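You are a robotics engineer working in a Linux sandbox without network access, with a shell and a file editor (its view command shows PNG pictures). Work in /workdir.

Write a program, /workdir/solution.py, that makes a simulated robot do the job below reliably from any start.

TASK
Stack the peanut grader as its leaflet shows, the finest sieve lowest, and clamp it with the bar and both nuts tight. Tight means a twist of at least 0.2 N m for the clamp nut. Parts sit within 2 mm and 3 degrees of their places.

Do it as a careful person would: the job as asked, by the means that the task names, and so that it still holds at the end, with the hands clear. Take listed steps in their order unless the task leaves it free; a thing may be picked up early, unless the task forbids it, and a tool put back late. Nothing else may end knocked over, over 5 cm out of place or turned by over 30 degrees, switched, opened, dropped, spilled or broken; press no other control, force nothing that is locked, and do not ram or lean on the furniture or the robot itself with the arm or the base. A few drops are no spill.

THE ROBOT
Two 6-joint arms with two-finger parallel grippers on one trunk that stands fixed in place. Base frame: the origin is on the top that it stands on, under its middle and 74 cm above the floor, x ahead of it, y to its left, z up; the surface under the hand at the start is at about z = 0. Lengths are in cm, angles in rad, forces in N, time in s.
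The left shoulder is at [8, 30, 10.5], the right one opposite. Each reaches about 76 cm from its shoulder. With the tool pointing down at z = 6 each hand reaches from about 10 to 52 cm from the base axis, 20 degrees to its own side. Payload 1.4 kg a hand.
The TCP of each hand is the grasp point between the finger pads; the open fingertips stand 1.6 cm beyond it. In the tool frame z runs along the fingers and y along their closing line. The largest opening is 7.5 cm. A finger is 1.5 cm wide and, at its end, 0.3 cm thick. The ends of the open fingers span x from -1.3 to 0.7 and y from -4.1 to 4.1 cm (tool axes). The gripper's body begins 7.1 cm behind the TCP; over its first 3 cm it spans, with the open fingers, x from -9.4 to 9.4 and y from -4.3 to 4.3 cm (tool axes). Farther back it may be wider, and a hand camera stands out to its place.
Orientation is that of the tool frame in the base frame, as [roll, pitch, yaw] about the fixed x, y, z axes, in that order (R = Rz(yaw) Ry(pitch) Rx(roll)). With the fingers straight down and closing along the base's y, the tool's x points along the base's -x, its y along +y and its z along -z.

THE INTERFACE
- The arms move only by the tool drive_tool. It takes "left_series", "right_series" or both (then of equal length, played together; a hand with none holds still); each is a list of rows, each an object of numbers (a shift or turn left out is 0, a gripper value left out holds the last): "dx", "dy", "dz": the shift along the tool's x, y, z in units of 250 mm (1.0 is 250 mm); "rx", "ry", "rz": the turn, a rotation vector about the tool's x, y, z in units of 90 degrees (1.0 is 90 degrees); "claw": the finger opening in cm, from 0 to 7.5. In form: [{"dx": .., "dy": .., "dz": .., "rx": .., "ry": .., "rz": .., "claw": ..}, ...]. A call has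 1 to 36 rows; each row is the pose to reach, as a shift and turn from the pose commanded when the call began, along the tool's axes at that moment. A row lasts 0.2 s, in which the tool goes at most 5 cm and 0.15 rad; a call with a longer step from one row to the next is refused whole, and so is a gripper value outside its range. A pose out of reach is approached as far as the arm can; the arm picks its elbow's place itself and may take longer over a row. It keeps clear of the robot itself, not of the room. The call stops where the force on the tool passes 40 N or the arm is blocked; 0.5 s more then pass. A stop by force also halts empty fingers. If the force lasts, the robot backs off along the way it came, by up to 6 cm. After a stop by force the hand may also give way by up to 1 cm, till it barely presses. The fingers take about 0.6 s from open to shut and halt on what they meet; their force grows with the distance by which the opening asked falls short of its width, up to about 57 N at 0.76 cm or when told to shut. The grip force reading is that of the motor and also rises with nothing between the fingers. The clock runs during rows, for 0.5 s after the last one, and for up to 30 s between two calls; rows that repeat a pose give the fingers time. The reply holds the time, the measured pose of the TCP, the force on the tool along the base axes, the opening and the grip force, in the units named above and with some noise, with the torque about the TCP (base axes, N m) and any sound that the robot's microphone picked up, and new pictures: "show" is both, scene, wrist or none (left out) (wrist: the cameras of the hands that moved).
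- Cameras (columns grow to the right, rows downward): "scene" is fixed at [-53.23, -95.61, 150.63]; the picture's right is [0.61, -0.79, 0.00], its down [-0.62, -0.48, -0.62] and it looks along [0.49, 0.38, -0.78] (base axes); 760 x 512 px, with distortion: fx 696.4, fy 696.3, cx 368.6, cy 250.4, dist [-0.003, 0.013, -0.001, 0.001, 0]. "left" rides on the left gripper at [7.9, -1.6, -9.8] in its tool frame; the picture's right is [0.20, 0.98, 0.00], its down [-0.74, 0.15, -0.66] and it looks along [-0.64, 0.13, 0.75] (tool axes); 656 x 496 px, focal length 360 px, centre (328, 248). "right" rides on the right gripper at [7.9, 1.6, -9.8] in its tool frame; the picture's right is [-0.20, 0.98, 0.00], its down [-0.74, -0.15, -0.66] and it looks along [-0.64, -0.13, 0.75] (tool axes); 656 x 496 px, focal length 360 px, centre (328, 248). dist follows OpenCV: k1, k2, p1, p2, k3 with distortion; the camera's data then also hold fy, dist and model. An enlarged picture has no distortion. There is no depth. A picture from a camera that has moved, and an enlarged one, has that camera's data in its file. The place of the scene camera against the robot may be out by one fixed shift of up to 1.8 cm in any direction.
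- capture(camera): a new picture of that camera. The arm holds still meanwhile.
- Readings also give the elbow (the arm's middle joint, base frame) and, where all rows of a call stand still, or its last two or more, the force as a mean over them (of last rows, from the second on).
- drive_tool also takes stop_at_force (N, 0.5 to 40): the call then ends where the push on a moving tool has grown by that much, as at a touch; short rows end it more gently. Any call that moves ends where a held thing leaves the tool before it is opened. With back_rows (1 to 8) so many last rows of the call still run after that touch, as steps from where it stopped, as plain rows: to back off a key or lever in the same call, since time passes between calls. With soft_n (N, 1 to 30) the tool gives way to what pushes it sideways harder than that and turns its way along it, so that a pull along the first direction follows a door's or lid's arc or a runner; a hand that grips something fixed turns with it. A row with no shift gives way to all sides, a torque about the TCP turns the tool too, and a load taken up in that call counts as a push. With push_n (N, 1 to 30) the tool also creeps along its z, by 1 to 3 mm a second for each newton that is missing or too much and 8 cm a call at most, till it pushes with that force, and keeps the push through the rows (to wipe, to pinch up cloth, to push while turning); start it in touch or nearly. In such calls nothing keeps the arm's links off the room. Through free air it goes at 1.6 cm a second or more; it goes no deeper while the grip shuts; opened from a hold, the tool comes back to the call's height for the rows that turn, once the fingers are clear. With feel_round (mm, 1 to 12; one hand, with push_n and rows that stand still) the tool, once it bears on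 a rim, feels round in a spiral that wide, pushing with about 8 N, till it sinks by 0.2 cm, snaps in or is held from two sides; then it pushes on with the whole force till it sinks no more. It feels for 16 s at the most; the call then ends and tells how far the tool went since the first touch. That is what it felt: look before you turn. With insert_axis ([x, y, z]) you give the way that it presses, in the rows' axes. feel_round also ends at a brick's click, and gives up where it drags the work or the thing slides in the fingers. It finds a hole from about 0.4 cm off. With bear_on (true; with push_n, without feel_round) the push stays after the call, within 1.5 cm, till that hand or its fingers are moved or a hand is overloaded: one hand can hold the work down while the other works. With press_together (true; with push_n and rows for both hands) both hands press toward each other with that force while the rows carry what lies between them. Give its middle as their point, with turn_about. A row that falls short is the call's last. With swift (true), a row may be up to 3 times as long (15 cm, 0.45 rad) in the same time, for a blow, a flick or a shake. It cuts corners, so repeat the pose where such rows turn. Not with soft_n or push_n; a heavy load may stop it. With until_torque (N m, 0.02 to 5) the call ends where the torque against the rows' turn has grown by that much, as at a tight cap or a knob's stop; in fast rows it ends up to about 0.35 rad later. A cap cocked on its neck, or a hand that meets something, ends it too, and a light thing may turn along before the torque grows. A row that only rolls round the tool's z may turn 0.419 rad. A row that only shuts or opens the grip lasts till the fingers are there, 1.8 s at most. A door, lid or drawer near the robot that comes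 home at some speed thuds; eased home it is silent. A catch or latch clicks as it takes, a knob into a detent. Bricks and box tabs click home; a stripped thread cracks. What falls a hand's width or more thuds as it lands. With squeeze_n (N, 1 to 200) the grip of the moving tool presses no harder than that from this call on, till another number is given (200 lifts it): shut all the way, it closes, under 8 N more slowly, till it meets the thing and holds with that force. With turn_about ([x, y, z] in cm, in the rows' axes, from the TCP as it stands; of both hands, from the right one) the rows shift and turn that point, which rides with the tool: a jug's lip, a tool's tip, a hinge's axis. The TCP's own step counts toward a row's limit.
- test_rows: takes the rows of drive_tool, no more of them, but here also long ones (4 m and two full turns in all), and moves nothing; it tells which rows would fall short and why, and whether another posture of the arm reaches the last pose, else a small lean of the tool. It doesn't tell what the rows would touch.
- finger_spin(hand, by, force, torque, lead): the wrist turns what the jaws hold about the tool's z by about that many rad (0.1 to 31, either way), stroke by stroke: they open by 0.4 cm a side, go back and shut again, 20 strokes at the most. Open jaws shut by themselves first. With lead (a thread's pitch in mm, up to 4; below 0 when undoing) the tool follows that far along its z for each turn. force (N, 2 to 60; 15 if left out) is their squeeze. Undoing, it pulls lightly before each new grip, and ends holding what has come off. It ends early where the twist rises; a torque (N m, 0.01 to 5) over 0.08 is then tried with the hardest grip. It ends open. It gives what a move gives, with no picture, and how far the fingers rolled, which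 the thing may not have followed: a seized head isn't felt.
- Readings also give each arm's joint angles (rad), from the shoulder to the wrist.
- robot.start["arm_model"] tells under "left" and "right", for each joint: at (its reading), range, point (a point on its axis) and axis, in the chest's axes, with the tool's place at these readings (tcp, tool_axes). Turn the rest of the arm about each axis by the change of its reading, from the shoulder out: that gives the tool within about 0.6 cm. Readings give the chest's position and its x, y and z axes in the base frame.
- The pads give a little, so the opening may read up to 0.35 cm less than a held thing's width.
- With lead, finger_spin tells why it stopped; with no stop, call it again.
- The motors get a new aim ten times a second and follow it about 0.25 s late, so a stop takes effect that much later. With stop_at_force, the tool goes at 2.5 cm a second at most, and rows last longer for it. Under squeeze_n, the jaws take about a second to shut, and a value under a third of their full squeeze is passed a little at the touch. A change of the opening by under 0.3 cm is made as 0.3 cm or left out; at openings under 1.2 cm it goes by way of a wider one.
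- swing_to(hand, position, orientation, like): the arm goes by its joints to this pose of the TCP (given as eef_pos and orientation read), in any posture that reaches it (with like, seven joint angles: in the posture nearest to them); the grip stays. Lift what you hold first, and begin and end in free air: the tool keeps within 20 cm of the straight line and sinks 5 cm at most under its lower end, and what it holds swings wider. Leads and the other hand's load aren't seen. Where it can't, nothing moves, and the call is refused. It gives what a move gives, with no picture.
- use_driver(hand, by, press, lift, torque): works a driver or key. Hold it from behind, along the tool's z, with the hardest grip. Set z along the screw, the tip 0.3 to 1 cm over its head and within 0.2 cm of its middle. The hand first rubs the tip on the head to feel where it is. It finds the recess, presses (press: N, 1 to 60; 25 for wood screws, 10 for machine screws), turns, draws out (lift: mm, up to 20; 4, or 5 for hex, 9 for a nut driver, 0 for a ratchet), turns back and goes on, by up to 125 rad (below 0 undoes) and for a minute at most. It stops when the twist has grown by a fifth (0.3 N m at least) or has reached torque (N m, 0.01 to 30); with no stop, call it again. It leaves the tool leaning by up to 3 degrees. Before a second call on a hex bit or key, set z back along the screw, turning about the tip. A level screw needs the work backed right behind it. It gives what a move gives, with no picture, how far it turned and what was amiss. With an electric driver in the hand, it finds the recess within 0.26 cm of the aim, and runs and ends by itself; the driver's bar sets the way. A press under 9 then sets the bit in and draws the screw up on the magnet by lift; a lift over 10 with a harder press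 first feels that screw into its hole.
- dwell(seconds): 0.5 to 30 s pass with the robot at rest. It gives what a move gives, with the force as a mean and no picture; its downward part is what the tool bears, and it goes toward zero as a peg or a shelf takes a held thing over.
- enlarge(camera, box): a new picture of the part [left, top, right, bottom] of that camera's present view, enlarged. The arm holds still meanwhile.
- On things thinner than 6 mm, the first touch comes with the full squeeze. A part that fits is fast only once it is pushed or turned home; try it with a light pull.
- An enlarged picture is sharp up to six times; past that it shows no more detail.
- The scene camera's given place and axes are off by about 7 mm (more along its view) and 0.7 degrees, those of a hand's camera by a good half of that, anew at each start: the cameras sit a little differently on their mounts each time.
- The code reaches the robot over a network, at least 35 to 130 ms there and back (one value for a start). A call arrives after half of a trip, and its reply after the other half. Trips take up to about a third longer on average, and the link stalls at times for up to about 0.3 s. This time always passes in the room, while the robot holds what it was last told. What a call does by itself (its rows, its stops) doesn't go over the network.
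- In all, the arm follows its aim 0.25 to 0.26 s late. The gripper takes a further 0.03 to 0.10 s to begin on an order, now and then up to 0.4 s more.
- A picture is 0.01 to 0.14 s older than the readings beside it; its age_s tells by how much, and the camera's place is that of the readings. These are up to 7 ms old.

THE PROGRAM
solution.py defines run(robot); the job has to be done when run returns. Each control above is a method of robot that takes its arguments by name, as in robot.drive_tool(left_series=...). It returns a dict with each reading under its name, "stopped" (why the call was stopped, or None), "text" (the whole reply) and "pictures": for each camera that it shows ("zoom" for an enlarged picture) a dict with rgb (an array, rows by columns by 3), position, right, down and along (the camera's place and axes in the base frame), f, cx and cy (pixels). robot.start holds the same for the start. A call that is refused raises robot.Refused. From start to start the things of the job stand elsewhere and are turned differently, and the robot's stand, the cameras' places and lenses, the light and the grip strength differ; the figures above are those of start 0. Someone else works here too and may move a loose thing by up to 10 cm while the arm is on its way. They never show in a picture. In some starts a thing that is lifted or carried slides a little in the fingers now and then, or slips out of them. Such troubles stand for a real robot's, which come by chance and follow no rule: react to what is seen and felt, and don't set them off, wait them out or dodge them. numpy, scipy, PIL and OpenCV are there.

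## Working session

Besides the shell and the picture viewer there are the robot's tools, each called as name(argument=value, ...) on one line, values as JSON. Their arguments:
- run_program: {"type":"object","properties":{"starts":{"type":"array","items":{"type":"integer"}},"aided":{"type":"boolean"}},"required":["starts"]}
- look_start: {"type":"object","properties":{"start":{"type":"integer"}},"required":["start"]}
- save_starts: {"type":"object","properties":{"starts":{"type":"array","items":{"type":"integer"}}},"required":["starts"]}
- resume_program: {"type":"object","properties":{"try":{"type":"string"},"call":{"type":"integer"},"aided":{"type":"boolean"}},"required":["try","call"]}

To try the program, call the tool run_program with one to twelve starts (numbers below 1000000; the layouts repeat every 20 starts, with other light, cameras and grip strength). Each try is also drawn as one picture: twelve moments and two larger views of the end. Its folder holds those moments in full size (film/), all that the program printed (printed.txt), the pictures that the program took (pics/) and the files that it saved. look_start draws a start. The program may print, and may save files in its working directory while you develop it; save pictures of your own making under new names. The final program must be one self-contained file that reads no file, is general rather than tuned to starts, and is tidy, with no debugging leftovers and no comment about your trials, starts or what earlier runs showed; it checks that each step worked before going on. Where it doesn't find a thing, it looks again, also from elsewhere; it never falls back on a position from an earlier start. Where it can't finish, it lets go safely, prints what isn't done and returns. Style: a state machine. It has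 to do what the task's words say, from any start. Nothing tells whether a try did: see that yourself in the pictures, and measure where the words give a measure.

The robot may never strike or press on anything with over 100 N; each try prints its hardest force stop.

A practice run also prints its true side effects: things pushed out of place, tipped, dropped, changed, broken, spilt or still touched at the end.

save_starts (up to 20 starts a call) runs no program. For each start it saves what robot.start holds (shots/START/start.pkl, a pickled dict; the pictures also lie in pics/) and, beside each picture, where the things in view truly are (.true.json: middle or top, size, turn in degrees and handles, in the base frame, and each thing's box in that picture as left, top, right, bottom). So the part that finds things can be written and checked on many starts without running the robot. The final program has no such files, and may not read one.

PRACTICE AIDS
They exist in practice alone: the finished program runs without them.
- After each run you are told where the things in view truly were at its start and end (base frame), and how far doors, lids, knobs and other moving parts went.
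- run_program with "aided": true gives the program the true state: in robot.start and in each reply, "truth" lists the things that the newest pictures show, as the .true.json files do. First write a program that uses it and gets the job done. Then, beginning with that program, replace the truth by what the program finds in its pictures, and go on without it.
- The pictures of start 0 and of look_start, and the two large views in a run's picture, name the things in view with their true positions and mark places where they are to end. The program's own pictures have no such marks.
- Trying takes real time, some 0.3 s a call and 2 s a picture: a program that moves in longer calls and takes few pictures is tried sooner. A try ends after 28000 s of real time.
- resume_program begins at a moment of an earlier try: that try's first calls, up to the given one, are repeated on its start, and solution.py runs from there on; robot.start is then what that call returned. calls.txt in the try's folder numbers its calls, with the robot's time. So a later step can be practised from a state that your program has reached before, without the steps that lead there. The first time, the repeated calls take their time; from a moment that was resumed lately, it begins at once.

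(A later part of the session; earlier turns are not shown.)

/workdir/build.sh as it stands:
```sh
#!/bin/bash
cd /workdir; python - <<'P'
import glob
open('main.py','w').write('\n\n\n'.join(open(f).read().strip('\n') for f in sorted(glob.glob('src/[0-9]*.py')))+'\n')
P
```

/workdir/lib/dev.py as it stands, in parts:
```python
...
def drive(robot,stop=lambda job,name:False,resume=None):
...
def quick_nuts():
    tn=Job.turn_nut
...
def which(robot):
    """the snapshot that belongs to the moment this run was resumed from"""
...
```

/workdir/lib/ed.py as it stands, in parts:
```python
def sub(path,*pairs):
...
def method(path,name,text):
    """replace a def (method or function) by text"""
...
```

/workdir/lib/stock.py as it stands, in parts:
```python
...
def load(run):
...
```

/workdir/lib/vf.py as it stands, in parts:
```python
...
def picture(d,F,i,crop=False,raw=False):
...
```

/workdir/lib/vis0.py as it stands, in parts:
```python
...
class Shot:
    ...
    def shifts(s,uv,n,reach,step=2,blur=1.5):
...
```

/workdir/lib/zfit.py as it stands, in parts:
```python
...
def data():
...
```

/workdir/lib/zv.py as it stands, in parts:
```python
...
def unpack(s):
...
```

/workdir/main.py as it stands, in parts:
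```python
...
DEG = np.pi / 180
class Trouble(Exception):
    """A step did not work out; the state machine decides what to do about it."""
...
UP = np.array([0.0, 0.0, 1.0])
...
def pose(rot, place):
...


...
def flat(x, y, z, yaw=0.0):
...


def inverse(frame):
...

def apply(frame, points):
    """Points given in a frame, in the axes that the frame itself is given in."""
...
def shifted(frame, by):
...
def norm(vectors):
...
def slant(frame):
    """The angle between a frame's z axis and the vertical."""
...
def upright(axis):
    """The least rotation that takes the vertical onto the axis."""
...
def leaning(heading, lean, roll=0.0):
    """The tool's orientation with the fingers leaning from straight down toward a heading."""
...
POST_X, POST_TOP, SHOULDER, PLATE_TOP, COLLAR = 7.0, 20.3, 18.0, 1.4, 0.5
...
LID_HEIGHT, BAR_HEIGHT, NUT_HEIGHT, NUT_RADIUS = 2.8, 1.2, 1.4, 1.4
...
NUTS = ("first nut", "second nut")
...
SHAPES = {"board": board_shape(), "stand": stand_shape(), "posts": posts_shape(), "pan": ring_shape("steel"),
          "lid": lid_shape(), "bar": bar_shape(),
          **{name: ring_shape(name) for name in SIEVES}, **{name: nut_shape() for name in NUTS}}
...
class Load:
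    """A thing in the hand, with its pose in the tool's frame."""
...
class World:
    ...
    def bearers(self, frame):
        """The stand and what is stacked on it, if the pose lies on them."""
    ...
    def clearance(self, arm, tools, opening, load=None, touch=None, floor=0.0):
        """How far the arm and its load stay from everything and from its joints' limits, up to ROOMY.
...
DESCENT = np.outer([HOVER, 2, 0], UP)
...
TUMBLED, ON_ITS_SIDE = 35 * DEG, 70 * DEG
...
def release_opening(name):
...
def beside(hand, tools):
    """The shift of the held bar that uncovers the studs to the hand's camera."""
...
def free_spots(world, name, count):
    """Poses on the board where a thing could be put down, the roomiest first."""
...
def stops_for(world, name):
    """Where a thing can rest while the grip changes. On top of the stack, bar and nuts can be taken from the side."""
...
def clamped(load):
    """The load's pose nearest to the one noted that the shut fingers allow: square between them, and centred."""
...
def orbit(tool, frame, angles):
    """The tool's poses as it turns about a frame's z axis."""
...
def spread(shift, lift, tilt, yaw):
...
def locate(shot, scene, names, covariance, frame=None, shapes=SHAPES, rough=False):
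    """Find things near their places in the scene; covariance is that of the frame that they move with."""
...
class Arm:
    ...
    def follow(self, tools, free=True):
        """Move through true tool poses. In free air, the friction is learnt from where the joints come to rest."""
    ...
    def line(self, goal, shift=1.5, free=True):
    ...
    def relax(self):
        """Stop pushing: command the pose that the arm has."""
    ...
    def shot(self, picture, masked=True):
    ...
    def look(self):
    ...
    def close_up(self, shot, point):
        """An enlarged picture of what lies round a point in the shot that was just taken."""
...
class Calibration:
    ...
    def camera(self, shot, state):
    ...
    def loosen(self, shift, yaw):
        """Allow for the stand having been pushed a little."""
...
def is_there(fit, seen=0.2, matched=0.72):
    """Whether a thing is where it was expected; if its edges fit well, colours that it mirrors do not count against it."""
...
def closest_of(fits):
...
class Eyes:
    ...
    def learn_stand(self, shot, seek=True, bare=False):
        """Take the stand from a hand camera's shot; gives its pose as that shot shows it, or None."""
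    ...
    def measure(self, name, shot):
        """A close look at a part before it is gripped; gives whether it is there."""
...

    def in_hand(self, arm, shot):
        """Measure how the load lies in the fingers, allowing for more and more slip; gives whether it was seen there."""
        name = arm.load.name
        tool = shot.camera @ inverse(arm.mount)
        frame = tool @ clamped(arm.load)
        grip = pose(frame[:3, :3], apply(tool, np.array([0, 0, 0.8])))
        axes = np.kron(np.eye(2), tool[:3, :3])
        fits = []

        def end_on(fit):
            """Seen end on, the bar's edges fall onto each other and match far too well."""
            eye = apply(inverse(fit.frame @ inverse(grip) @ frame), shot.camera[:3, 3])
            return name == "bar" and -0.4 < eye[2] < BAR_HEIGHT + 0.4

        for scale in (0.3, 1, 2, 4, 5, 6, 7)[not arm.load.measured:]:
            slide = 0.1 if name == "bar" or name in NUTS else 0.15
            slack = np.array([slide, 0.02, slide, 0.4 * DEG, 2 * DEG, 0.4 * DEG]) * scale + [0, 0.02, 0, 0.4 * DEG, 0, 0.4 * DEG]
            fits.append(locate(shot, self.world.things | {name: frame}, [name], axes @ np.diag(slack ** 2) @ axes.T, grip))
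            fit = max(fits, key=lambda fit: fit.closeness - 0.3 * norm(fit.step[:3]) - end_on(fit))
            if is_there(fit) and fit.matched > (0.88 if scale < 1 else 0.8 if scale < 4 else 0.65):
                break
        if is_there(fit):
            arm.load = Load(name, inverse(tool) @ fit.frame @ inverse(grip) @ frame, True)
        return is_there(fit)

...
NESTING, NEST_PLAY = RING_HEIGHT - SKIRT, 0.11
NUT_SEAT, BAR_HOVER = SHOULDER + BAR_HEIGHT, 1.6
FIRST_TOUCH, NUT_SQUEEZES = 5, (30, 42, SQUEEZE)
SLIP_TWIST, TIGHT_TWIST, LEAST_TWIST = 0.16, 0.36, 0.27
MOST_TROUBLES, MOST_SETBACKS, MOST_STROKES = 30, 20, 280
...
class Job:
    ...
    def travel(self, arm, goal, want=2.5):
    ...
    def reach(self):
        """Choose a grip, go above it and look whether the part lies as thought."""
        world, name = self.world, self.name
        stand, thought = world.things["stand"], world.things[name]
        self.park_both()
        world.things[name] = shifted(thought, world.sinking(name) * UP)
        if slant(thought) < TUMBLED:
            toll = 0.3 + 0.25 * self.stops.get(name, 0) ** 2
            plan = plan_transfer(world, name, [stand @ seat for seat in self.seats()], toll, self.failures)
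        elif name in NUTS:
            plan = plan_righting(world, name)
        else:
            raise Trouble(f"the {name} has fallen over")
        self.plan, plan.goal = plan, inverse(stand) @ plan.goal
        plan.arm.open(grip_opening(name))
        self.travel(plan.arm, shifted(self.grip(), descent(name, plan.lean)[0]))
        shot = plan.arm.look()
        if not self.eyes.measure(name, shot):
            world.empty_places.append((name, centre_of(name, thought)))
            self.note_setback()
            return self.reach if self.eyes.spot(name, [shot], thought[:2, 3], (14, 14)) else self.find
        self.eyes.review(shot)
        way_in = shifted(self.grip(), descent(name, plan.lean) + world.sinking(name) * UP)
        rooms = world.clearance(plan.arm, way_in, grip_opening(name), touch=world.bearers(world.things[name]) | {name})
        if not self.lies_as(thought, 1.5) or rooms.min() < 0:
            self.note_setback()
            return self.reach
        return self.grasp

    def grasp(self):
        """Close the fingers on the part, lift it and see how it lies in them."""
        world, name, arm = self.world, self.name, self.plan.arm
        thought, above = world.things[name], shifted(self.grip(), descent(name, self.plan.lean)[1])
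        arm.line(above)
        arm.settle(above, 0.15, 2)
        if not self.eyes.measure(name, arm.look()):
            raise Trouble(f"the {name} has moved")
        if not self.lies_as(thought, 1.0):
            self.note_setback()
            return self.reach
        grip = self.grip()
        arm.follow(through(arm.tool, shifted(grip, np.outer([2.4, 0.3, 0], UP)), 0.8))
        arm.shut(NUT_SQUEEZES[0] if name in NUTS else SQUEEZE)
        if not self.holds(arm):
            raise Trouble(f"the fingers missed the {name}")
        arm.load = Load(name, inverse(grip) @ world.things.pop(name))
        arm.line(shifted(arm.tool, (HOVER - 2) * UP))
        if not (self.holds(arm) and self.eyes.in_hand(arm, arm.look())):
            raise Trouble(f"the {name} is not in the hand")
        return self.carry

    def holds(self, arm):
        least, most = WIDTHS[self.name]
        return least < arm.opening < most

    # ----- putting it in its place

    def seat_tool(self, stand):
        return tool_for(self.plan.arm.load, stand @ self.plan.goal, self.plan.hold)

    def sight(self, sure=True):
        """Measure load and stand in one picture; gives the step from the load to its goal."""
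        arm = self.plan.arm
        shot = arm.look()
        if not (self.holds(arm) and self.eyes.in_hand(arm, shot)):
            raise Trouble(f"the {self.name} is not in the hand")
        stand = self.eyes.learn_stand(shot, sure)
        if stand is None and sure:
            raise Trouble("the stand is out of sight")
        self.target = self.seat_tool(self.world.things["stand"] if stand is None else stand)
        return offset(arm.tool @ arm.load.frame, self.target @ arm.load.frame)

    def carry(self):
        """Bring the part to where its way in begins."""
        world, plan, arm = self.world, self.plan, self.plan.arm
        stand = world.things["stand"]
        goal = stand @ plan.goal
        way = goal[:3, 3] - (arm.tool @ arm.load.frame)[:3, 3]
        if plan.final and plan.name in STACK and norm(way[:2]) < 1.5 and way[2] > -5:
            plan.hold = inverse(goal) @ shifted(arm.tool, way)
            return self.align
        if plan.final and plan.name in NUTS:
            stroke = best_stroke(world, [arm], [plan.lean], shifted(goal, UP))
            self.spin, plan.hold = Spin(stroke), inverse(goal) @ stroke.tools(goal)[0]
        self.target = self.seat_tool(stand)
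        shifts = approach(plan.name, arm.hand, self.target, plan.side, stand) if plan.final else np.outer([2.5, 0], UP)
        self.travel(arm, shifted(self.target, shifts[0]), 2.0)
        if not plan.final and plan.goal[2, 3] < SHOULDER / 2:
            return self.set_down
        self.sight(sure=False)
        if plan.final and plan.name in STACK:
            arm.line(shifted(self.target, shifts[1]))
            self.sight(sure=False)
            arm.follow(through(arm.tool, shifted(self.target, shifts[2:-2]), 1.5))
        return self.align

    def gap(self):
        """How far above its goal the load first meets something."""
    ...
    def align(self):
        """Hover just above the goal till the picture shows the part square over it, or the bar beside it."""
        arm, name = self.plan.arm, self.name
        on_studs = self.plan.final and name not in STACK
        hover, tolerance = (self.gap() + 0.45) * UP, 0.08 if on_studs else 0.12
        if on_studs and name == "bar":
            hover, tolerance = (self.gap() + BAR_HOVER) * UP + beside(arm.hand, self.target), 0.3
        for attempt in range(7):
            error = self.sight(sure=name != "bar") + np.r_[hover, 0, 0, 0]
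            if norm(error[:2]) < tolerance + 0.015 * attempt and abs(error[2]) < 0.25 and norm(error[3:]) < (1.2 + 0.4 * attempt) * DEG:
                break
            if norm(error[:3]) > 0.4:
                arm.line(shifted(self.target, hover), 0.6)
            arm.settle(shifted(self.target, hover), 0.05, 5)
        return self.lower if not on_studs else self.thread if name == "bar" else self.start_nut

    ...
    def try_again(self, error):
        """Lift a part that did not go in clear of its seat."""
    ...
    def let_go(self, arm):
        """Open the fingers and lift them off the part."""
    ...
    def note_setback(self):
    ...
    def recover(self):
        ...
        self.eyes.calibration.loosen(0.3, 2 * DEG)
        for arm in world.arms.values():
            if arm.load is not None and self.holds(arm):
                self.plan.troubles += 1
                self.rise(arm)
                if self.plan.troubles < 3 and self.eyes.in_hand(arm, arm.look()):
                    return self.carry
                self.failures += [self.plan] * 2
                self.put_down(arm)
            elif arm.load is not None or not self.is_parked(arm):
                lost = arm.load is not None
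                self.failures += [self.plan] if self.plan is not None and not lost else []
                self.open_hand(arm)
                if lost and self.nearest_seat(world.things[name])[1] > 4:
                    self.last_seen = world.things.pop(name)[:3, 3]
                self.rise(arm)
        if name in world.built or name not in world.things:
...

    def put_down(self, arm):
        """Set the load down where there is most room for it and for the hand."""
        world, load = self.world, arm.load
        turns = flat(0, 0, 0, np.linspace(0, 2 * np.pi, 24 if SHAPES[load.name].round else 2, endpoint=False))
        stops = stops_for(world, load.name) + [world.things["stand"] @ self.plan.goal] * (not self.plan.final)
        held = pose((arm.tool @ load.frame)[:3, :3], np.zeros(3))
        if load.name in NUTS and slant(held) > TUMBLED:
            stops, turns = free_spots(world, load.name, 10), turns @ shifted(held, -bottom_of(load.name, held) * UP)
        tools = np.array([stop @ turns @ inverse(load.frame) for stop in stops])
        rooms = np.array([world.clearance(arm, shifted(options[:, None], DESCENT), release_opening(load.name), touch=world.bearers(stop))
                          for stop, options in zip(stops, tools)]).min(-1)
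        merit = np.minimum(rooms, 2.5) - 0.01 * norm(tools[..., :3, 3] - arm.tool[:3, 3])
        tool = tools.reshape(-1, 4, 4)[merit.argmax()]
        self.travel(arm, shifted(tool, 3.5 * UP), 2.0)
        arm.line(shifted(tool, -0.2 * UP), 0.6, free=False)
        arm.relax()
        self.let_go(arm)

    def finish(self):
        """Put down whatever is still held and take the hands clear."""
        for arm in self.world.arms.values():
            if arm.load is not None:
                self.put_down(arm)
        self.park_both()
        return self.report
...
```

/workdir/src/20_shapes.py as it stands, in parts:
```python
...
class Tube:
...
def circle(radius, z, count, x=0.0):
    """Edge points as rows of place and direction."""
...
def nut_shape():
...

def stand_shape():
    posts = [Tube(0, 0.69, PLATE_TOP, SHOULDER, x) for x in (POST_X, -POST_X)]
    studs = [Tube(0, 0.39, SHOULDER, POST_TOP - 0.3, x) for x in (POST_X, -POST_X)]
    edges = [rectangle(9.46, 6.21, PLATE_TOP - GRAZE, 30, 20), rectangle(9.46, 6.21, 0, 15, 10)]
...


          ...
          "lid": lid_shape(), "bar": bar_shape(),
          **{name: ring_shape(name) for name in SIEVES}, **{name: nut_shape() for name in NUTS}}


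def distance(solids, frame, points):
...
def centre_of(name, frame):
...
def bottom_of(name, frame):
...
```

```bash
cd /workdir && cp -r src src_bak_047 && PYTHONPATH=lib python - <<'EOF'
from ed import *
sub('20_shapes','''def stand_shape():''','''def close_nut_shape():
    """A nut with its chamfers, as an enlarged picture shows it."""
    edges = [circle(1.3, NUT_HEIGHT, 20), circle(1.35, 0.44, 16), circle(0.865, 0.04, 32), circle(0.5, NUT_HEIGHT, 8)]
    return replace(nut_shape(), solids=[Tube(0.42, 1.35, 0.4, NUT_HEIGHT), Tube(0.42, 0.865, 0, 0.4)], edges=edges,
                   outlines=[(Tube(0.42, NUT_RADIUS, 0.47, 1.33), 6), (Tube(0.42, 0.865, 0.04, 0.4), 6)], spots={}, precision=0.01)


def stand_shape():''',
'''**{name: nut_shape() for name in NUTS}}
''','''**{name: nut_shape() for name in NUTS}}
CLOSE_SHAPES = SHAPES | {name: close_nut_shape() for name in NUTS}
''')
method('70_eyes','in_hand','''
    def measure_closely(self, name, shot):
        """Correct a nut's distance, which a plain shot tells poorly, from an enlarged picture."""
        things = self.world.things
        pivot = pose(things[name][:3, :3], centre_of(name, things[name]))
        close = shot.arm.close_up(shot, pivot[:3, 3])
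        fit = closest_of([locate(close, things, [name], spread(shift, 0.3, 2, 0.01), pivot, CLOSE_SHAPES) for shift in (0.3, 0.7)])
        if is_there(fit):
            things[name] = fit.frame @ inverse(pivot) @ things[name]

    def in_hand(self, arm, shot, closely=False):
        """Measure how the load lies in the fingers, closely in an enlarged picture; gives whether it was seen there."""
        if closely:
            close = arm.close_up(shot, centre_of(arm.load.name, arm.tool @ arm.load.frame))
            if self.fit_load(arm, close, CLOSE_SHAPES, {2: 0.75, 4: 0.75, 7: 0.65}):
                return True
        trials = {0.3: 0.88} if arm.load.measured else {}
        return self.fit_load(arm, shot, SHAPES, trials | {1: 0.8, 2: 0.8, 4: 0.65, 5: 0.65, 6: 0.65, 7: 0.65})

    def fit_load(self, arm, shot, shapes, trials):
        """Fit the load, allowing for more and more slip; trials gives, for each scale of slip, the match that is enough."""
        name = arm.load.name
        tool = shot.camera @ inverse(arm.mount)
        frame = tool @ clamped(arm.load)
        grip = pose(frame[:3, :3], apply(tool, np.array([0, 0, 0.8])))
        axes = np.kron(np.eye(2), tool[:3, :3])
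        fits = []

        def end_on(fit):
            """Seen end on, the bar's edges fall onto each other and match far too well."""
            eye = apply(inverse(fit.frame @ inverse(grip) @ frame), shot.camera[:3, 3])
            return name == "bar" and -0.4 < eye[2] < BAR_HEIGHT + 0.4

        for scale, enough in trials.items():
            slide = 0.1 if name == "bar" or name in NUTS else 0.15
            slack = np.array([slide, 0.02, slide, 0.4 * DEG, 2 * DEG, 0.4 * DEG]) * scale + [0, 0.02, 0, 0.4 * DEG, 0, 0.4 * DEG]
            fits.append(locate(shot, self.world.things | {name: frame}, [name], axes @ np.diag(slack ** 2) @ axes.T, grip, shapes))
            fit = max(fits, key=lambda fit: fit.closeness - 0.3 * norm(fit.step[:3]) - end_on(fit))
            if is_there(fit) and fit.matched > enough:
                break
        if is_there(fit):
            arm.load = Load(name, inverse(tool) @ fit.frame @ inverse(grip) @ frame, True)
        return is_there(fit)
''')
EOF
./build.sh; cat lib/zv.py | head -20
cat > lib/zpre.py <<'EOF'
import sys; sys.path.insert(0,'/workdir/lib')
from zfit import *
def one(a):
    e,d=a; sh=unpack(e['zoom']); n=e['name']; fr=e['frame']
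    ray=(fr[:3,3]-sh.camera[:3,3]); ray/=norm(ray); fr0=fr; fr=shifted(fr,d*ray)
    pivot=pose(fr[:3,:3],centre_of(n,fr))
    fs=[locate(sh,{n:fr},[n],spread(s,0.3,2,0.01),pivot,CLOSE_SHAPES) for s in (0.3,0.7)]; f=closest_of(fs)
    g=f.frame@inverse(pivot)@fr
    return (g[:3,3]-fr0[:3,3])@ray,f.matched,is_there(f),slant(g)/DEG,ray[2]
if __name__=='__main__':
    from multiprocessing import Pool
    D=[e for e in data() if e['load'] is None]; S=(-0.5,0,0.5,0.9)
    with Pool(2) as p: R=np.array(p.map(one,[(e,d) for e in D for d in S])).reshape(len(D),len(S),5)
    for e,r in zip(D,R): print(e['id'],e['label'],'elev %.0f'%np.degrees(np.arcsin(-r[0,4])),r[:,0].round(2),'m',r[:,1].round(2),r[:,2],'tilt',r[:,3].round(1))
EOF
export OMP_NUM_THREADS=1 OPENBLAS_NUM_THREADS=1; time python lib/zpre.py
```

```text
import sys,glob; sys.path.insert(0,'/workdir/lib')
from dv import *
def unpack(s):
    rgb=cv2.imdecode(s['png'],1); sh=Shot(dict(rgb=rgb,f=s['f'],cx=s['c'][0],cy=s['c'][1]),s['camera'],s['gains'])
    sh.free=np.unpackbits(s['free'])[:rgb.shape[0]*rgb.shape[1]].reshape(rgb.shape[:2]); return sh
def Z(r): return pickle.load(open(glob.glob(f'/workdir/runs/{r}*')[0]+'/zoom.pkl','rb'))
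if __name__=='__main__':
    z=Z(sys.argv[1]); ims=[];L=[]
    for i in map(int,sys.argv[2:]):
        sh=unpack(z[i]['zoom']); im=bright(sh.rgb); ims.append((im*(0.75+0.25*sh.free[...,None])).astype(np.uint8)); L.append(f"{i} {z[i]['label']} {z[i]['hand']} f{sh.focal:.0f}")
    sheet(ims,'/workdir/view/a.png',3,0.8,L)
150.0 hover 10 elev 59 [-1.04 -1.04 -1.03 -1.02] m [0.88 0.88 0.87 0.83] [1. 1. 1. 1.] tilt [0.7 0.7 0.7 0.6]
150.1 above 10 elev 55 [-0.55 -0.55 -0.54 -0.54] m [0.9  0.88 0.88 0.88] [1. 1. 1. 1.] tilt [0.5 0.5 0.4 0.4]
150.4 hover 35 elev 38 [-0.26 -0.24 -0.37 -0.36] m [0.94 0.92 0.91 0.9 ] [1. 1. 1. 1.] tilt [0.4 0.4 0.4 0.4]
150.5 above 35 elev 34 [-0.28 -0.27 -0.26 -0.24] m [0.9  0.89 0.89 0.9 ] [1. 1. 1. 1.] tilt [0.2 0.2 0.2 0.2]
150.8 hover 25 elev 49 [-0.33 -0.33 -0.32 -0.31] m [0.8  0.8  0.8  0.81] [1. 1. 1. 1.] tilt [0.7 0.8 0.7 0.7]
150.9 above 25 elev 44 [-0.4  -0.4  -0.39 -0.38] m [0.94 0.92 0.92 0.92] [1. 1. 1. 1.] tilt [0.4 0.4 0.4 0.4]
150.12 hover 45 elev 32 [-0.31 -0.3  -0.3  -0.27] m [0.94 0.94 0.94 0.94] [1. 1. 1. 1.] tilt [0.4 0.4 0.4 0.3]
150.13 above 45 elev 26 [-0.29 -0.29 -0.29 -0.29] m [0.95 0.95 0.94 0.94] [1. 1. 1. 1.] tilt [0.3 0.3 0.3 0.3]
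150.16 hover 40 elev 37 [-0.2  -0.2  -0.2  -0.19] m [0.89 0.89 0.89 0.9 ] [1. 1. 1. 1.] tilt [0.1 0.1 0.1 0. ]
150.17 above 40 elev 31 [-0.46 -0.45 -0.46 -0.45] m [0.84 0.85 0.85 0.85] [1. 1. 1. 1.] tilt [0.3 0.3 0.2 0.3]
150.20 hover 45 elev 32 [-0.24 -0.23 -0.22 -0.22] m [0.93 0.92 0.92 0.92] [1. 1. 1. 1.] tilt [0.3 0.3 0.3 0.3]
150.21 above 45 elev 26 [-0.32 -0.18 -0.31 -0.31] m [0.87 0.85 0.87 0.87] [1. 1. 1. 1.] tilt [0.5 0.3 0.5 0.5]
140.0 hover 45 elev 32 [-0.23 -0.22 -0.22 -0.2 ] m [0.91 0.88 0.91 0.9 ] [1. 1. 1. 1.] tilt [0.5 0.5 0.6 0.6]
140.1 above 45 elev 28 [-0.34 -0.33 -0.33 -0.33] m [0.92 0.93 0.93 0.93] [1. 1. 1. 1.] tilt [0.6 0.6 0.6 0.6]
140.4 hover 35 elev 40 [-0.01  0.11  0.01  0.02] m [0.9  0.88 0.87 0.87] [1. 1. 1. 1.] tilt [0.4 0.7 0.4 0.4]
140.5 above 35 elev 35 [-0.47 -0.47 -0.46 -0.46] m [0.98 0.96 0.96 0.96] [1. 1. 1. 1.] tilt [0.3 0.3 0.3 0.3]
140.8 hover 25 elev 49 [-0.3  -0.29 -0.26 -0.25] m [0.82 0.82 0.89 0.84] [1. 1. 1. 1.] tilt [0.1 0.1 0.8 0.1]
140.9 above 25 elev 44 [-0.32 -0.31 -0.3  -0.29] m [0.86 0.86 0.86 0.9 ] [1. 1. 1. 1.] tilt [0.3 0.3 0.3 0.3]
140.12 hover 50 elev 29 [-0.44 -0.43 -0.42 -0.42] m [0.95 0.95 0.97 0.97] [1. 1. 1. 1.] tilt [0.3 0.3 0.3 0.3]
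140.13 above 50 elev 23 [-0.24 -0.24 -0.23 -0.23] m [0.94 0.94 0.94 0.94] [1. 1. 1. 1.] tilt [0.1 0.1 0.1 0.1]
140.16 hover 40 elev 38 [-0.23 -0.23 -0.22 -0.21] m [0.92 0.92 0.92 0.9 ] [1. 1. 1. 1.] tilt [0.3 0.3 0.3 0.4]
140.17 above 40 elev 32 [-0.23 -0.22 -0.21 -0.2 ] m [0.89 0.88 0.88 0.91] [1. 1. 1. 1.] tilt [0.4 0.4 0.5 0.5]
140.20 hover 45 elev 34 [-0.04 -0.04 -0.04 -0.03] m [0.95 0.95 0.96 0.96] [1. 1. 1. 1.] tilt [1.4 1.4 1.3 1.4]
140.21 above 45 elev 27 [-0.27 -0.27 -0.27 -0.26] m [0.89 0.89 0.89 0.9 ] [1. 1. 1. 1.] tilt [1.3 1.3 1.3 1.3]
147.0 hover 45 elev 29 [-0.3  -0.3  -0.29 -0.28] m [0.94 0.93 0.94 0.93] [1. 1. 1. 1.] tilt [1. 1. 1. 1.]
147.1 above 45 elev 24 [-0.26 -0.26 -0.24 -0.24] m [0.91 0.92 0.92 0.92] [1. 1. 1. 1.] tilt [0.5 0.5 0.5 0.5]
147.4 hover 35 elev 36 [-0.54 -0.53 -0.52 -0.51] m [0.96 0.95 0.95 0.95] [1. 1. 1. 1.] tilt [0.6 0.6 0.6 0.6]
147.5 above 35 elev 32 [-0.4  -0.39 -0.38 -0.38] m [0.96 0.97 0.97 0.97] [1. 1. 1. 1.] tilt [0.6 0.6 0.7 0.7]
147.8 hover 10 elev 57 [-0.52 -0.52 -0.51 -0.5 ] m [0.9  0.88 0.88 0.85] [1. 1. 1. 1.] tilt [0.7 0.7 0.7 0.7]
147.9 above 10 elev 53 [-0.46 -0.37 -0.44 -0.36] m [0.92 0.93 0.92 0.91] [1. 1. 1. 1.] tilt [0.7 0.4 0.6 0.3]
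147.12 hover 50 elev 26 [-0.26 -0.14 -0.12 -0.14] m [0.93 0.91 0.9  0.91] [1. 1. 1. 1.] tilt [0.7 0.5 0.7 0.5]
147.13 above 50 elev 20 [-0.36 -0.35 -0.35 -0.35] m [0.87 0.85 0.84 0.85] [1. 1. 1. 1.] tilt [0.6 0.6 0.7 0.6]
147.16 hover 40 elev 34 [-0.06 -0.05 -0.04 -0.03] m [0.82 0.82 0.83 0.84] [1. 1. 1. 1.] tilt [0.3 0.4 0.4 0.4]
147.17 above 40 elev 26 [-0.46 -0.39  0.31  0.32] m [0.59 0.5  0.55 0.55] [0. 0. 0. 0.] tilt [0.6 0.6 0.4 0.4]
147.20 hover 45 elev 30 [0.1  0.11 0.11 0.2 ] m [0.98 0.98 0.98 0.96] [1. 1. 1. 1.] tilt [0.2 0.2 0.2 0.2]
147.21 above 45 elev 24 [-0.16 -0.16 -0.16 -0.15] m [0.95 0.95 0.95 0.93] [1. 1. 1. 1.] tilt [0.2 0.2 0.2 0.2]
112.0 hover 45 elev 29 [-0.15  0.91  1.39  1.64] m [0.26 0.11 0.17 0.17] [0. 0. 0. 0.] tilt [0.3 1.9 1.9 2. ]
112.1 above 45 elev 25 [-0.26 -0.25 -0.22 -0.23] m [0.83 0.84 0.91 0.88] [1. 1. 1. 1.] tilt [0.1 0.1 0.2 0.2]
112.4 hover 10 elev 57 [-0.62 -0.61 -0.61 -0.6 ] m [0.88 0.86 0.88 0.86] [1. 1. 1. 1.] tilt [1.2 1.3 1.2 1.2]
112.5 above 10 elev 55 [-0.48 -0.47 -0.45 -0.43] m [0.89 0.89 0.9  0.91] [1. 1. 1. 1.] tilt [1.7 1.7 1.6 1.6]
112.8 hover 25 elev 45 [-0.48 -0.48 -0.45 -0.45] m [0.86 0.86 0.9  0.9 ] [1. 1. 1. 1.] tilt [0.  0.  0.1 0.2]
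112.9 above 25 elev 41 [-0.48 -0.47 -0.47 -0.46] m [0.91 0.91 0.91 0.91] [1. 1. 1. 1.] tilt [0.2 0.2 0.2 0.2]
112.12 hover 45 elev 33 [-0.13 -0.13 -0.12 -0.12] m [0.95 0.95 0.96 0.96] [1. 1. 1. 1.] tilt [0.6 0.6 0.6 0.6]
112.13 above 45 elev 28 [-0.22 -0.11 -0.1  -0.1 ] m [0.91 0.85 0.85 0.85] [1. 1. 1. 1.] tilt [0.6 0.5 0.5 0.5]
112.15 hover 40 elev 34 [-0.43 -0.42 -0.41 -0.4 ] m [0.97 0.98 0.98 0.98] [1. 1. 1. 1.] tilt [0.5 0.5 0.5 0.5]
112.16 above 40 elev 30 [-0.25 -0.24 -0.22 -0.14] m [0.93 0.91 0.92 0.93] [1. 1. 1. 1.] tilt [0.4 0.4 0.4 0.7]
112.19 hover 45 elev 34 [0.53 0.52 0.6  0.67] m [0.49 0.49 0.48 0.47] [0. 0. 0. 0.] tilt [3.5 5.  5.4 2.9]
112.20 above 45 elev 46 [0.87 0.8  1.32 1.28] m [0.46 0.47 0.52 0.52] [0. 0. 0. 0.] tilt [22.  21.9 21.3 21.4]
real	0m20.290s
user	0m37.253s
sys	0m2.226s
```

```bash
cd /workdir && PYTHONPATH=lib python - <<'EOF'
from ed import *
method('20_shapes','close_nut_shape','''
def close_nut_shape():
    """A nut with its chamfers, as an enlarged picture shows it."""
    edges = [circle(1.317, 1.41, 20), circle(1.368, 0.44, 16), circle(0.876, 0.03, 32), circle(0.5, 1.41, 8)]
    return replace(nut_shape(), solids=[Tube(0.42, 1.368, 0.4, 1.41), Tube(0.42, 0.876, 0, 0.4)], edges=edges,
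                   outlines=[(Tube(0.42, 1.418, 0.47, 1.34), 6), (Tube(0.42, 0.876, 0.03, 0.4), 6)], spots={}, precision=0.01)
''')
sub('80_job',
'''NUT_SEAT, BAR_HOVER = SHOULDER + BAR_HEIGHT, 1.6
''','''NUT_SEAT, BAR_HOVER = SHOULDER + BAR_HEIGHT, 1.6
NUT_AIMS = (0.0, 0.0, 0.35, -0.35, 0.6)
''',
'''            self.note_setback()
            return self.reach
        grip = self.grip()
''','''            self.note_setback()
            return self.reach
        if name in NUTS and slant(world.things[name]) < TUMBLED:
            self.eyes.measure_closely(name, shot)
        grip = self.grip()
''',
'''        if not self.eyes.measure(name, arm.look()):
            raise Trouble(f"the {name} has moved")''','''        shot = arm.look()
        if not self.eyes.measure(name, shot):
            raise Trouble(f"the {name} has moved")''',
'''        if not (self.holds(arm) and self.eyes.in_hand(arm, arm.look())):
            raise Trouble(f"the {name} is not in the hand")
        return self.carry
''','''        self.see_load()
        return self.carry
''',
'''    # ----- putting it in its place
''','''    def see_load(self):
        """Measure the part in the fingers, an upright nut closely; gives the shot."""
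        arm = self.plan.arm
        shot = arm.look()
        closely = self.name in NUTS and slant(arm.tool @ arm.load.frame) < TUMBLED
        if not (self.holds(arm) and self.eyes.in_hand(arm, shot, closely)):
            raise Trouble(f"the {self.name} is not in the hand")
        return shot

    # ----- putting it in its place
''',
'''        shot = arm.look()
        if not (self.holds(arm) and self.eyes.in_hand(arm, shot)):
            raise Trouble(f"the {self.name} is not in the hand")
        stand = self.eyes.learn_stand(shot, sure)
''','''        stand = self.eyes.learn_stand(self.see_load(), sure)
''',
'''        self.travel(arm, shifted(self.target, shifts[0]), 2.0)
''','''        if plan.name in NUTS and world.clearance(arm, shifted(self.target, shifts[:1]), arm.opening, arm.load) < -0.5:
            raise Trouble(f"the {plan.name} lies badly in the fingers")
        self.travel(arm, shifted(self.target, shifts[0]), 2.0)
''',
'''            hover, tolerance = (self.gap() + BAR_HOVER) * UP + beside(arm.hand, self.target), 0.3
''','''            hover, tolerance = (self.gap() + BAR_HOVER) * UP + beside(arm.hand, self.target), 0.3
        elif on_studs:
            hover += self.nut_aim()
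''')
method('80_job','start_nut','''
    def nut_aim(self):
        """After two misses a nut is aimed a little beyond or before its stud, as the picture tells distances least well."""
        ahead = self.target[:3, 2] * [1, 1, 0]
        return NUT_AIMS[self.plan.troubles] * ahead / norm(ahead)

    def start_nut(self):
        """Press the nut onto the stud's tip and, if it sinks onto it, give it its first stroke."""
        arm, stroke = self.plan.arm, self.spin.stroke
        angles, aim = np.arange(0, stroke.last - stroke.first, -4 * DEG), self.nut_aim()
        pressed = shifted(self.target, (self.gap() - 0.6) * UP + aim)
        arm.line(pressed, 0.2, free=False)
        arm.follow(orbit(pressed, pressed @ arm.load.frame, angles[:4]), free=False)
        self.eyes.calibration.loosen(0.05, 0.3 * DEG)
        error = self.sight()
        if not 0.17 < self.gap() + error[2] < 0.6 or norm(error[:2] + aim[:2] / 2) > 0.6:
            return self.try_again(error)
        arm.follow(orbit(shifted(arm.tool, -0.3 * UP), arm.tool @ arm.load.frame, angles[:-3]), free=False)
        arm.relax()
        return self.release
''')
method('80_job','put_down','''
    def put_down(self, arm):
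        """Set the load down where there is most room for it and for the hand; a nut, if need be, not upright."""
        world, load = self.world, arm.load
        turns = flat(0, 0, 0, np.linspace(0, 2 * np.pi, 24 if SHAPES[load.name].round else 2, endpoint=False))
        options = []
        if load.name not in NUTS or slant(arm.tool @ load.frame) < TUMBLED:
            stops = stops_for(world, load.name) + [world.things["stand"] @ self.plan.goal] * (not self.plan.final)
            options += [(stop, turns, 0.0) for stop in stops]
        for fingers in (arm.tool[:3, :3], leaning(0.0, 40 * DEG)) if load.name in NUTS else ():
            held = pose(fingers @ load.frame[:3, :3], np.zeros(3))
            lying = turns @ shifted(held, -bottom_of(load.name, held) * UP)
            options += [(spot, lying, 1.8) for spot in free_spots(world, load.name, 10)]
        tools = np.array([stop @ poses @ inverse(load.frame) for stop, poses, _ in options])
        merits = -0.01 * norm(tools[..., :3, 3] - arm.tool[:3, 3])
        for (stop, _, toll), poses, merit in zip(options, tools, merits):
            rooms = world.clearance(arm, shifted(poses[:, None], DESCENT), release_opening(load.name), touch=world.bearers(stop))
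            merit += np.minimum(rooms.min(-1), 2.5) - toll
        tool = tools.reshape(-1, 4, 4)[merits.argmax()]
        self.travel(arm, shifted(tool, 3.5 * UP), 2.0)
        arm.line(shifted(tool, -0.2 * UP), 0.6, free=False)
        arm.relax()
        self.let_go(arm)
''')
EOF
./build.sh; grep -n "in_hand\|feel_round" src/*.py; grep -h -A4 "^start_nut" runs/04[56]*/log.txt | grep -v "^ *fit" | head -0; for r in runs/04[256]*; do grep -v "^        " $r/log.txt | grep -A1 "^start_nut" | grep sight | sed "s|^|${r:5} |" | cut -c1-150; done
```

```text
src/60_arm.py:135:    def feel_round(self, force):
src/60_arm.py:139:        self.reply = self.robot.drive_tool(**{self.hand + "_series": [{}] * 3}, push_n=force, feel_round=5, insert_axis=down.tolist())
src/70_eyes.py:296:    def in_hand(self, arm, shot, closely=False):
src/80_job.py:282:        if not (self.holds(arm) and self.eyes.in_hand(arm, shot, closely)):
src/80_job.py:439:            self.plan.arm.feel_round(10)
src/80_job.py:656:                if self.plan.troubles < 3 and self.eyes.in_hand(arm, arm.look()):
042_start104     sight [400] [-0.02 -0.06 -0.79] [ 0.29  0.02 12.04] load [0.9  0.01 2.06] F [6.8, 0.7, 6.5] TRUE [ 7.    0.   19.95] tilt 0
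042_start104     sight [587] [-0.05  0.02 -0.79] [-0.13 -0.64 11.25] load [ 0.52 -0.02  1.84] F [3.0, -4.8, 5.0] TRUE [-7.    0.   19.95] tilt 0
042_start105     sight [405] [-0.06  0.02 -0.72] [ 0.46  0.16 11.6 ] load [ 0.74 -0.    1.78] F [4.0, -6.2, 5.4] TRUE [-6.99 -0.01 19.95] tilt 0
042_start105     sight [598] [ 0.02 -0.01 -0.81] [ 0.5  -0.44 11.45] load [0.61 0.02 1.83] F [7.4, 4.1, 6.2] TRUE [ 6.99  0.01 19.95] tilt 0
042_start112     sight [374] [-0.05  0.01 -0.81] [ 0.28 -0.39 11.47] load [ 0.6  -0.    1.96] F [2.3, -5.7, 5.7] TRUE [ 7.01 -0.07 19.95] tilt 0
042_start112     sight [631] [-0.01  0.02 -1.29] [-0.22  0.22 12.55] load [0.69 0.06 0.82] F [-5.6, 0.5, -1.4] TRUE [-6.72 -0.37 20.25] tilt 0
042_start112     sight [699] [ 0.09  0.39 -1.22] [ 2.41  0.46 11.88] load [ 0.9  -0.08  1.06] F [8.5, 2.6, 3.3] TRUE [-6.74  0.72 20.25] tilt 4
042_start112     sight [721] [-0.17 -0.29 -0.84] [-1.39  0.16 12.06] load [ 1.06 -0.05  0.66] F [8.8, 3.3, 1.9] TRUE [-7.    0.02 19.95] tilt 0
042_start113     sight [463] [ 0.08  0.06 -0.86] [ 0.13 -0.53 11.56] load [0.71 0.   2.02] F [2.4, -5.9, 6.7] TRUE [-7.03 -0.01 19.95] tilt 0
042_start113     sight [742] [ 0.05 -0.02 -0.85] [ 0.43  0.36 11.53] load [0.7  0.01 1.85] F [7.6, 3.5, 4.9] TRUE [ 6.93 -0.12 19.95] tilt 0
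042_start117     sight [347] [ 0.16 -0.12 -0.87] [ 0.33 -0.98 11.88] load [0.75 0.01 2.  ] F [2.2, -6.5, 6.5] TRUE [ 6.96  0.   19.95] tilt 0
042_start117     sight [572] [-0.1   0.03 -0.78] [ 0.42  0.28 12.89] load [0.69 0.01 1.79] F [1.8, -3.1, 3.0] TRUE [-7.06  0.03 19.95] tilt 0
042_start126     sight [440] [-0.04  0.03 -0.79] [ 0.27 -0.08 11.88] load [ 0.65 -0.03  1.9 ] F [5.8, 0.5, 5.1] TRUE [ 7.03  0.04 19.95] tilt 0
042_start126     sight [642] [-0.05  0.02 -0.79] [ 0.08  0.35 11.07] load [0.6  0.01 1.95] F [4.6, -6.4, 5.7] TRUE [-7.03 -0.04 19.95] tilt 0
045_start109     sight [384] [-0.15  0.02 -0.77] [ 0.86 -0.22 11.67] load [ 0.48 -0.01  1.72] F [6.6, 2.5, 6.3] TRUE [-7.03  0.01 19.95] tilt 0
045_start140     sight [363] [ 0.19  0.02 -1.09] [-1.04  0.63 12.12] load [ 0.59 -0.01  1.85] F [5.6, -1.7, 6.8] TRUE [-7.   -0.22 20.25] tilt 0
045_start140     sight [619] [ 0.06 -0.01 -0.83] [ 0.55 -0.65 11.82] load [ 0.5  -0.02  1.82] F [3.4, -2.5, 6.4] TRUE [ 7.01 -0.06 19.95] tilt 0
045_start142     sight [390] [ 0.06  0.05 -0.75] [ 0.4  -0.15 11.92] load [0.65 0.01 1.93] F [5.7, 2.0, 6.5] TRUE [-7.    0.   19.95] tilt 0
045_start142     sight [627] [-0.05 -0.1  -0.78] [ 0.36 -0.09 11.34] load [0.71 0.01 1.95] F [3.9, 0.5, 3.9] TRUE [ 7.    0.   19.95] tilt 0
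045_start143     sight [610] [-0.03 -0.05 -0.76] [ 0.25 -0.56 11.37] load [ 0.69 -0.01  1.93] F [7.4, -0.4, 6.5] TRUE [ 7.08 -0.05 19.95] tilt 0
045_start143     sight [843] [ 0.06  0.06 -0.72] [-0.03 -0.   11.04] load [ 0.64 -0.02  2.06] F [5.4, 1.1, 6.7] TRUE [-7.02  0.13 19.95] tilt 0
045_start147     sight [381] [ 0.02  0.03 -0.81] [ 0.15  0.18 11.81] load [0.7  0.   1.82] F [6.6, 1.6, 5.6] TRUE [ 7.   -0.08 19.95] tilt 0
045_start147     sight [630] [-0.03 -0.02 -0.84] [-0.01  0.18 11.57] load [0.77 0.01 1.88] F [4.7, -4.4, 5.0] TRUE [-7.    0.08 19.95] tilt 0
045_start151     sight [354] [-0.02  0.03 -0.8 ] [ 0.    0.45 12.  ] load [ 0.68 -0.    1.85] F [6.1, 1.0, 6.9] TRUE [ 7.01  0.06 19.95] tilt 0
045_start151     sight [543] [-0.06  0.01 -0.85] [ 0.23 -0.29 11.78] load [0.78 0.   1.99] F [3.7, -5.1, 4.8] TRUE [-7.    0.04 19.95] tilt 0
045_start154     sight [374] [-0.12 -0.02 -0.76] [ 0.61  0.15 11.48] load [0.93 0.01 1.96] F [4.4, -6.1, 5.8] TRUE [ 7.    0.04 19.95] tilt 0
045_start154     sight [574] [-0.01  0.01 -0.83] [ 0.82 -0.5  11.48] load [0.53 0.03 1.97] F [5.7, 2.2, 5.0] TRUE [-7.   -0.04 19.95] tilt 0
046_start129     sight [418] [ 0.01  0.07 -0.84] [ 0.55 -0.07 11.5 ] load [ 0.77 -0.02  1.89] F [6.3, 1.7, 6.9] TRUE [-7.03  0.01 19.95] tilt 0
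046_start129     sight [714] [ 0.13  0.18 -1.23] [ 0.98  1.67 11.5 ] load [0.87 0.02 1.12] F [4.9, -5.7, 4.1] TRUE [ 6.34  0.15 20.25] tilt 0
046_start133     sight [366] [-0.02  0.   -0.81] [-0.05 -1.04 11.63] load [ 0.56 -0.    1.99] F [1.0, -4.7, 6.8] TRUE [-7.03 -0.01 19.95] tilt 0
046_start133     sight [616] [ 0.03 -0.01 -0.79] [-0.1   0.34 11.64] load [0.86 0.01 1.65] F [8.2, 2.7, 5.0] TRUE [ 6.93  0.   19.95] tilt 0
046_start148     sight [401] [ 0.06 -0.   -0.83] [ 0.51 -0.04 11.48] load [ 0.58 -0.02  1.96] F [5.4, -6.1, 6.4] TRUE [-7.   -0.02 19.95] tilt 0
046_start148     sight [619] [-0.04 -0.06 -0.77] [ 0.01 -0.18 11.49] load [0.73 0.   1.88] F [7.9, 2.7, 5.5] TRUE [ 7.   -0.08 19.95] tilt 0
046_start150     sight [405] [-0.16  0.5  -0.33] [ 1.14  0.75 12.5 ] load [0.21 0.01 2.71] F [6.2, 0.1, 3.6] TRUE [ 8.56 -0.84 19.67] tilt 12
046_start150     sight [418] [-0.04  0.49 -0.35] [-1.21 -0.97 12.1 ] load [0.23 0.07 2.65] F [6.9, 1.0, 3.7] TRUE [ 8.55 -0.86 19.67] tilt 13
046_start150     sight [436] [-0.3   0.45 -0.41] [-0.38 -0.26 12.69] load [0.16 0.04 2.78] F [7.5, 0.2, 2.8] TRUE [ 8.57 -0.75 19.77] tilt 12
046_start150     sight [457] [-0.09  0.19 -0.44] [-0.02 -0.51 12.1 ] load [0.15 0.08 2.77] F [6.4, 0.9, 4.3] TRUE [ 8.35 -0.92 19.77] tilt 12
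046_start150     sight [477] [-0.01  0.58 -0.38] [ 0.97  0.04 12.8 ] load [0.23 0.11 2.69] F [7.1, 0.2, 2.9] TRUE [ 8.65 -0.95 19.77] tilt 12
046_start150     sight [517] [-0.27 -0.12 -0.76] [ 0.04  0.91 10.48] load [0.79 0.   1.88] F [4.0, -6.3, 3.5] TRUE [-7.05 -0.06 19.95] tilt 0
046_start150     sight [739] [-0.   -0.08 -0.98] [-0.52  0.19 11.77] load [0.97 0.   2.2 ] F [9.0, 2.5, 7.6] TRUE [ 7.2  -0.35 20.25] tilt 0
046_start150     sight [780] [-0.11  0.06 -0.39] [-0.22 -1.06 11.39] load [0.29 0.06 2.83] F [6.4, 1.2, 3.3] TRUE [ 8.51 -1.25 19.77] tilt 13
046_start150     sight [797] [-0.2   0.14 -0.48] [ 0.19  0.89 12.18] load [0.3  0.03 2.84] F [6.6, 0.0, 3.1] TRUE [ 8.61 -1.26 19.87] tilt 13
046_start150     sight [824] [-0.07 -0.06 -0.41] [-0.06 -0.81 11.63] load [0.29 0.05 2.84] F [7.6, 0.4, 3.5] TRUE [ 8.4  -1.34 19.77] tilt 13
046_start150     sight [834] [-0.19  0.1  -0.55] [-0.64 -0.94 11.63] load [0.31 0.06 2.81] F [7.0, 0.6, 3.4] TRUE [ 8.52 -1.15 19.87] tilt 13
046_start155     sight [403] [ 0.02 -0.03 -0.78] [ 0.77 -0.25 11.68] load [ 0.63 -0.01  1.87] F [7.8, 0.6, 5.9] TRUE [ 6.97  0.02 19.95] tilt 0
046_start155     sight [604] [-0.08 -0.19 -0.65] [ 0.07 -0.2  12.08] load [ 0.57 -0.01  1.75] F [6.6, 3.5, 5.2] TRUE [-7.03 -0.1  19.95] tilt 0
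046_start156     sight [629] [-0.17 -0.23 -0.65] [ 0.77 -0.47 11.35] load [ 0.8  -0.03  2.07] F [5.6, 2.7, 5.6] TRUE [ 7.   -0.02 19.95] tilt 0
046_start156     sight [850] [-0.01 -0.02 -0.75] [ 0.36 -0.5  11.31] load [ 0.8  -0.04  2.05] F [2.8, -6.3, 5.2] TRUE [-7.    0.02 19.95] tilt 0
046_start159     sight [324] [ 0.04  0.03 -0.85] [ 0.06 -0.26 11.72] load [ 0.63 -0.    1.85] F [2.9, -6.0, 6.4] TRUE [-7.    0.   19.95] tilt 0
046_start159     sight [538] [ 0.01  0.05 -0.78] [ 0.75 -0.22 11.39] load [0.54 0.02 1.99] F [6.9, 2.7, 5.9] TRUE [ 7.   -0.1  19.95] tilt 0
```

```bash
cd /workdir && PYTHONPATH=lib python - <<'EOF'
from ed import *
sub('80_job',
'''        self.see_load()
        return self.carry
''','''        if not (self.holds(arm) and self.eyes.in_hand(arm, arm.look())):
            raise Trouble(f"the {name} is not in the hand")
        return self.carry
''',
'''    def see_load(self):
        """Measure the part in the fingers, an upright nut closely; gives the shot."""
        arm = self.plan.arm
        shot = arm.look()
        closely = self.name in NUTS and slant(arm.tool @ arm.load.frame) < TUMBLED
        if not (self.holds(arm) and self.eyes.in_hand(arm, shot, closely)):
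            raise Trouble(f"the {self.name} is not in the hand")
        return shot

''','',
'''        stand = self.eyes.learn_stand(self.see_load(), sure)
''','''        shot = arm.look()
        if not (self.holds(arm) and self.eyes.in_hand(arm, shot)):
            raise Trouble(f"the {self.name} is not in the hand")
        stand = self.eyes.learn_stand(shot, sure)
''',
'self.gap() + error[2] < 0.6 or','self.gap() + error[2] < 0.54 or')
method('70_eyes','in_hand','''
    def in_hand(self, arm, shot):
        """Measure how the load lies in the fingers, an upright nut in an enlarged picture; gives whether it was seen there."""
        name, frame = arm.load.name, arm.tool @ arm.load.frame
        if name in NUTS and slant(frame) < TUMBLED:
            if self.fit_load(arm, arm.close_up(shot, centre_of(name, frame)), CLOSE_SHAPES, {2: 0.75, 4: 0.75, 7: 0.65}):
                return True
        trials = {0.3: 0.88} if arm.load.measured else {}
        return self.fit_load(arm, shot, SHAPES, trials | {1: 0.8, 2: 0.8, 4: 0.65, 5: 0.65, 6: 0.65, 7: 0.65})
''')
EOF
./build.sh; cat > solution.py <<'EOF'
import sys; sys.path.insert(0,'/workdir/lib')
from dev import *
def run(robot):
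    quick_nuts()
    drive(robot,lambda job,name: job.troubles>4 or time.time()-T0>2400 or sum(job.setbacks.values())>8,which(robot))
EOF
grep "^choose" runs/046_start129/log.txt | tail -4
```

```text
choose lid [332] t=607 cpu=67 real=859
choose bar [396] t=717 cpu=73 real=1024
choose first nut [424] t=770 cpu=77 real=1124
choose first nut [591] t=1138 cpu=82 real=2079
```

resume_program(try="046_start129", call=591, aided=true)

```text
start 129: the program ran to its end; ended at 1447 s after 145 calls; force stops 0; side effects: none; picture: runs/048_start129/film.png
truly, at the start (base frame, cm): grader stand middle [43.3, -3.4, 11.4], turned 5.0 degrees; catch pan middle [28.5, -17.0, 2.9], turned -90.0 degrees; blue sieve middle [45.0, 30.5, 2.9], turned -90.0 degrees; green sieve middle [50.2, -30.4, 2.9], turned 28.0 degrees; yellow sieve middle [32.1, 21.2, 2.9], turned -169.0 degrees; red sieve middle [30.8, 37.4, 2.9], turned -173.0 degrees; grader lid middle [29.4, -30.4, 2.6], turned 36.0 degrees; clamp bar middle [13.0, -9.5, 0.6], turned -87.0 degrees; clamp nut middle [54.7, 30.8, 1.3], turned 149.0 degrees; clamp nut middle [39.5, -23.7, 1.9], turned 9.0 degrees; peanut grader board middle [37.0, 0.0, 0.6], turned -90.0 degrees; peanut grader leaflet middle [64.2, 0.0, 13.3], turned -90.0 degrees
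truly, at the end (base frame, cm): grader stand middle [43.3, -3.4, 11.4], turned 5.0 degrees; catch pan middle [43.3, -3.4, 4.3], turned -99.0 degrees; blue sieve middle [43.3, -3.4, 7.1], turned -93.0 degrees; green sieve middle [43.3, -3.3, 9.8], turned 62.0 degrees; yellow sieve middle [43.4, -3.3, 12.6], turned 164.0 degrees; red sieve middle [43.4, -3.3, 15.3], turned 147.0 degrees; grader lid middle [43.3, -3.3, 17.8], turned 92.0 degrees; clamp bar middle [43.3, -3.4, 19.8], turned -175.0 degrees; clamp nut middle [50.3, -2.8, 21.8], turned -23.0 degrees; clamp nut middle [36.3, -4.0, 21.1], turned 70.0 degrees
resume (np.float64(0.1934695558234678), '/workdir/runs/046_start129/snap591.pkl')
[29] reach: no grip reaches the tumbled second nut
[29] reach: no grip reaches the tumbled second nut
The grader is stacked and clamped.
END pan [-0.   0.   1.4] blu [-0.   0.   4.2] gre [0.01 0.1  6.9 ] yel [0.11 0.09 9.7 ] red [ 0.11  0.09 12.4 ] lid [ 0.01  0.1  15.2 ] bar [-0.  0. 18.] fir [ 7.03 -0.01 19.9 ] sec [-7.03  0.01 19.2 ]
built 9 tight 2 setbacks {'second nut': 3} calls 145 t 1447.1 cpu 39
```

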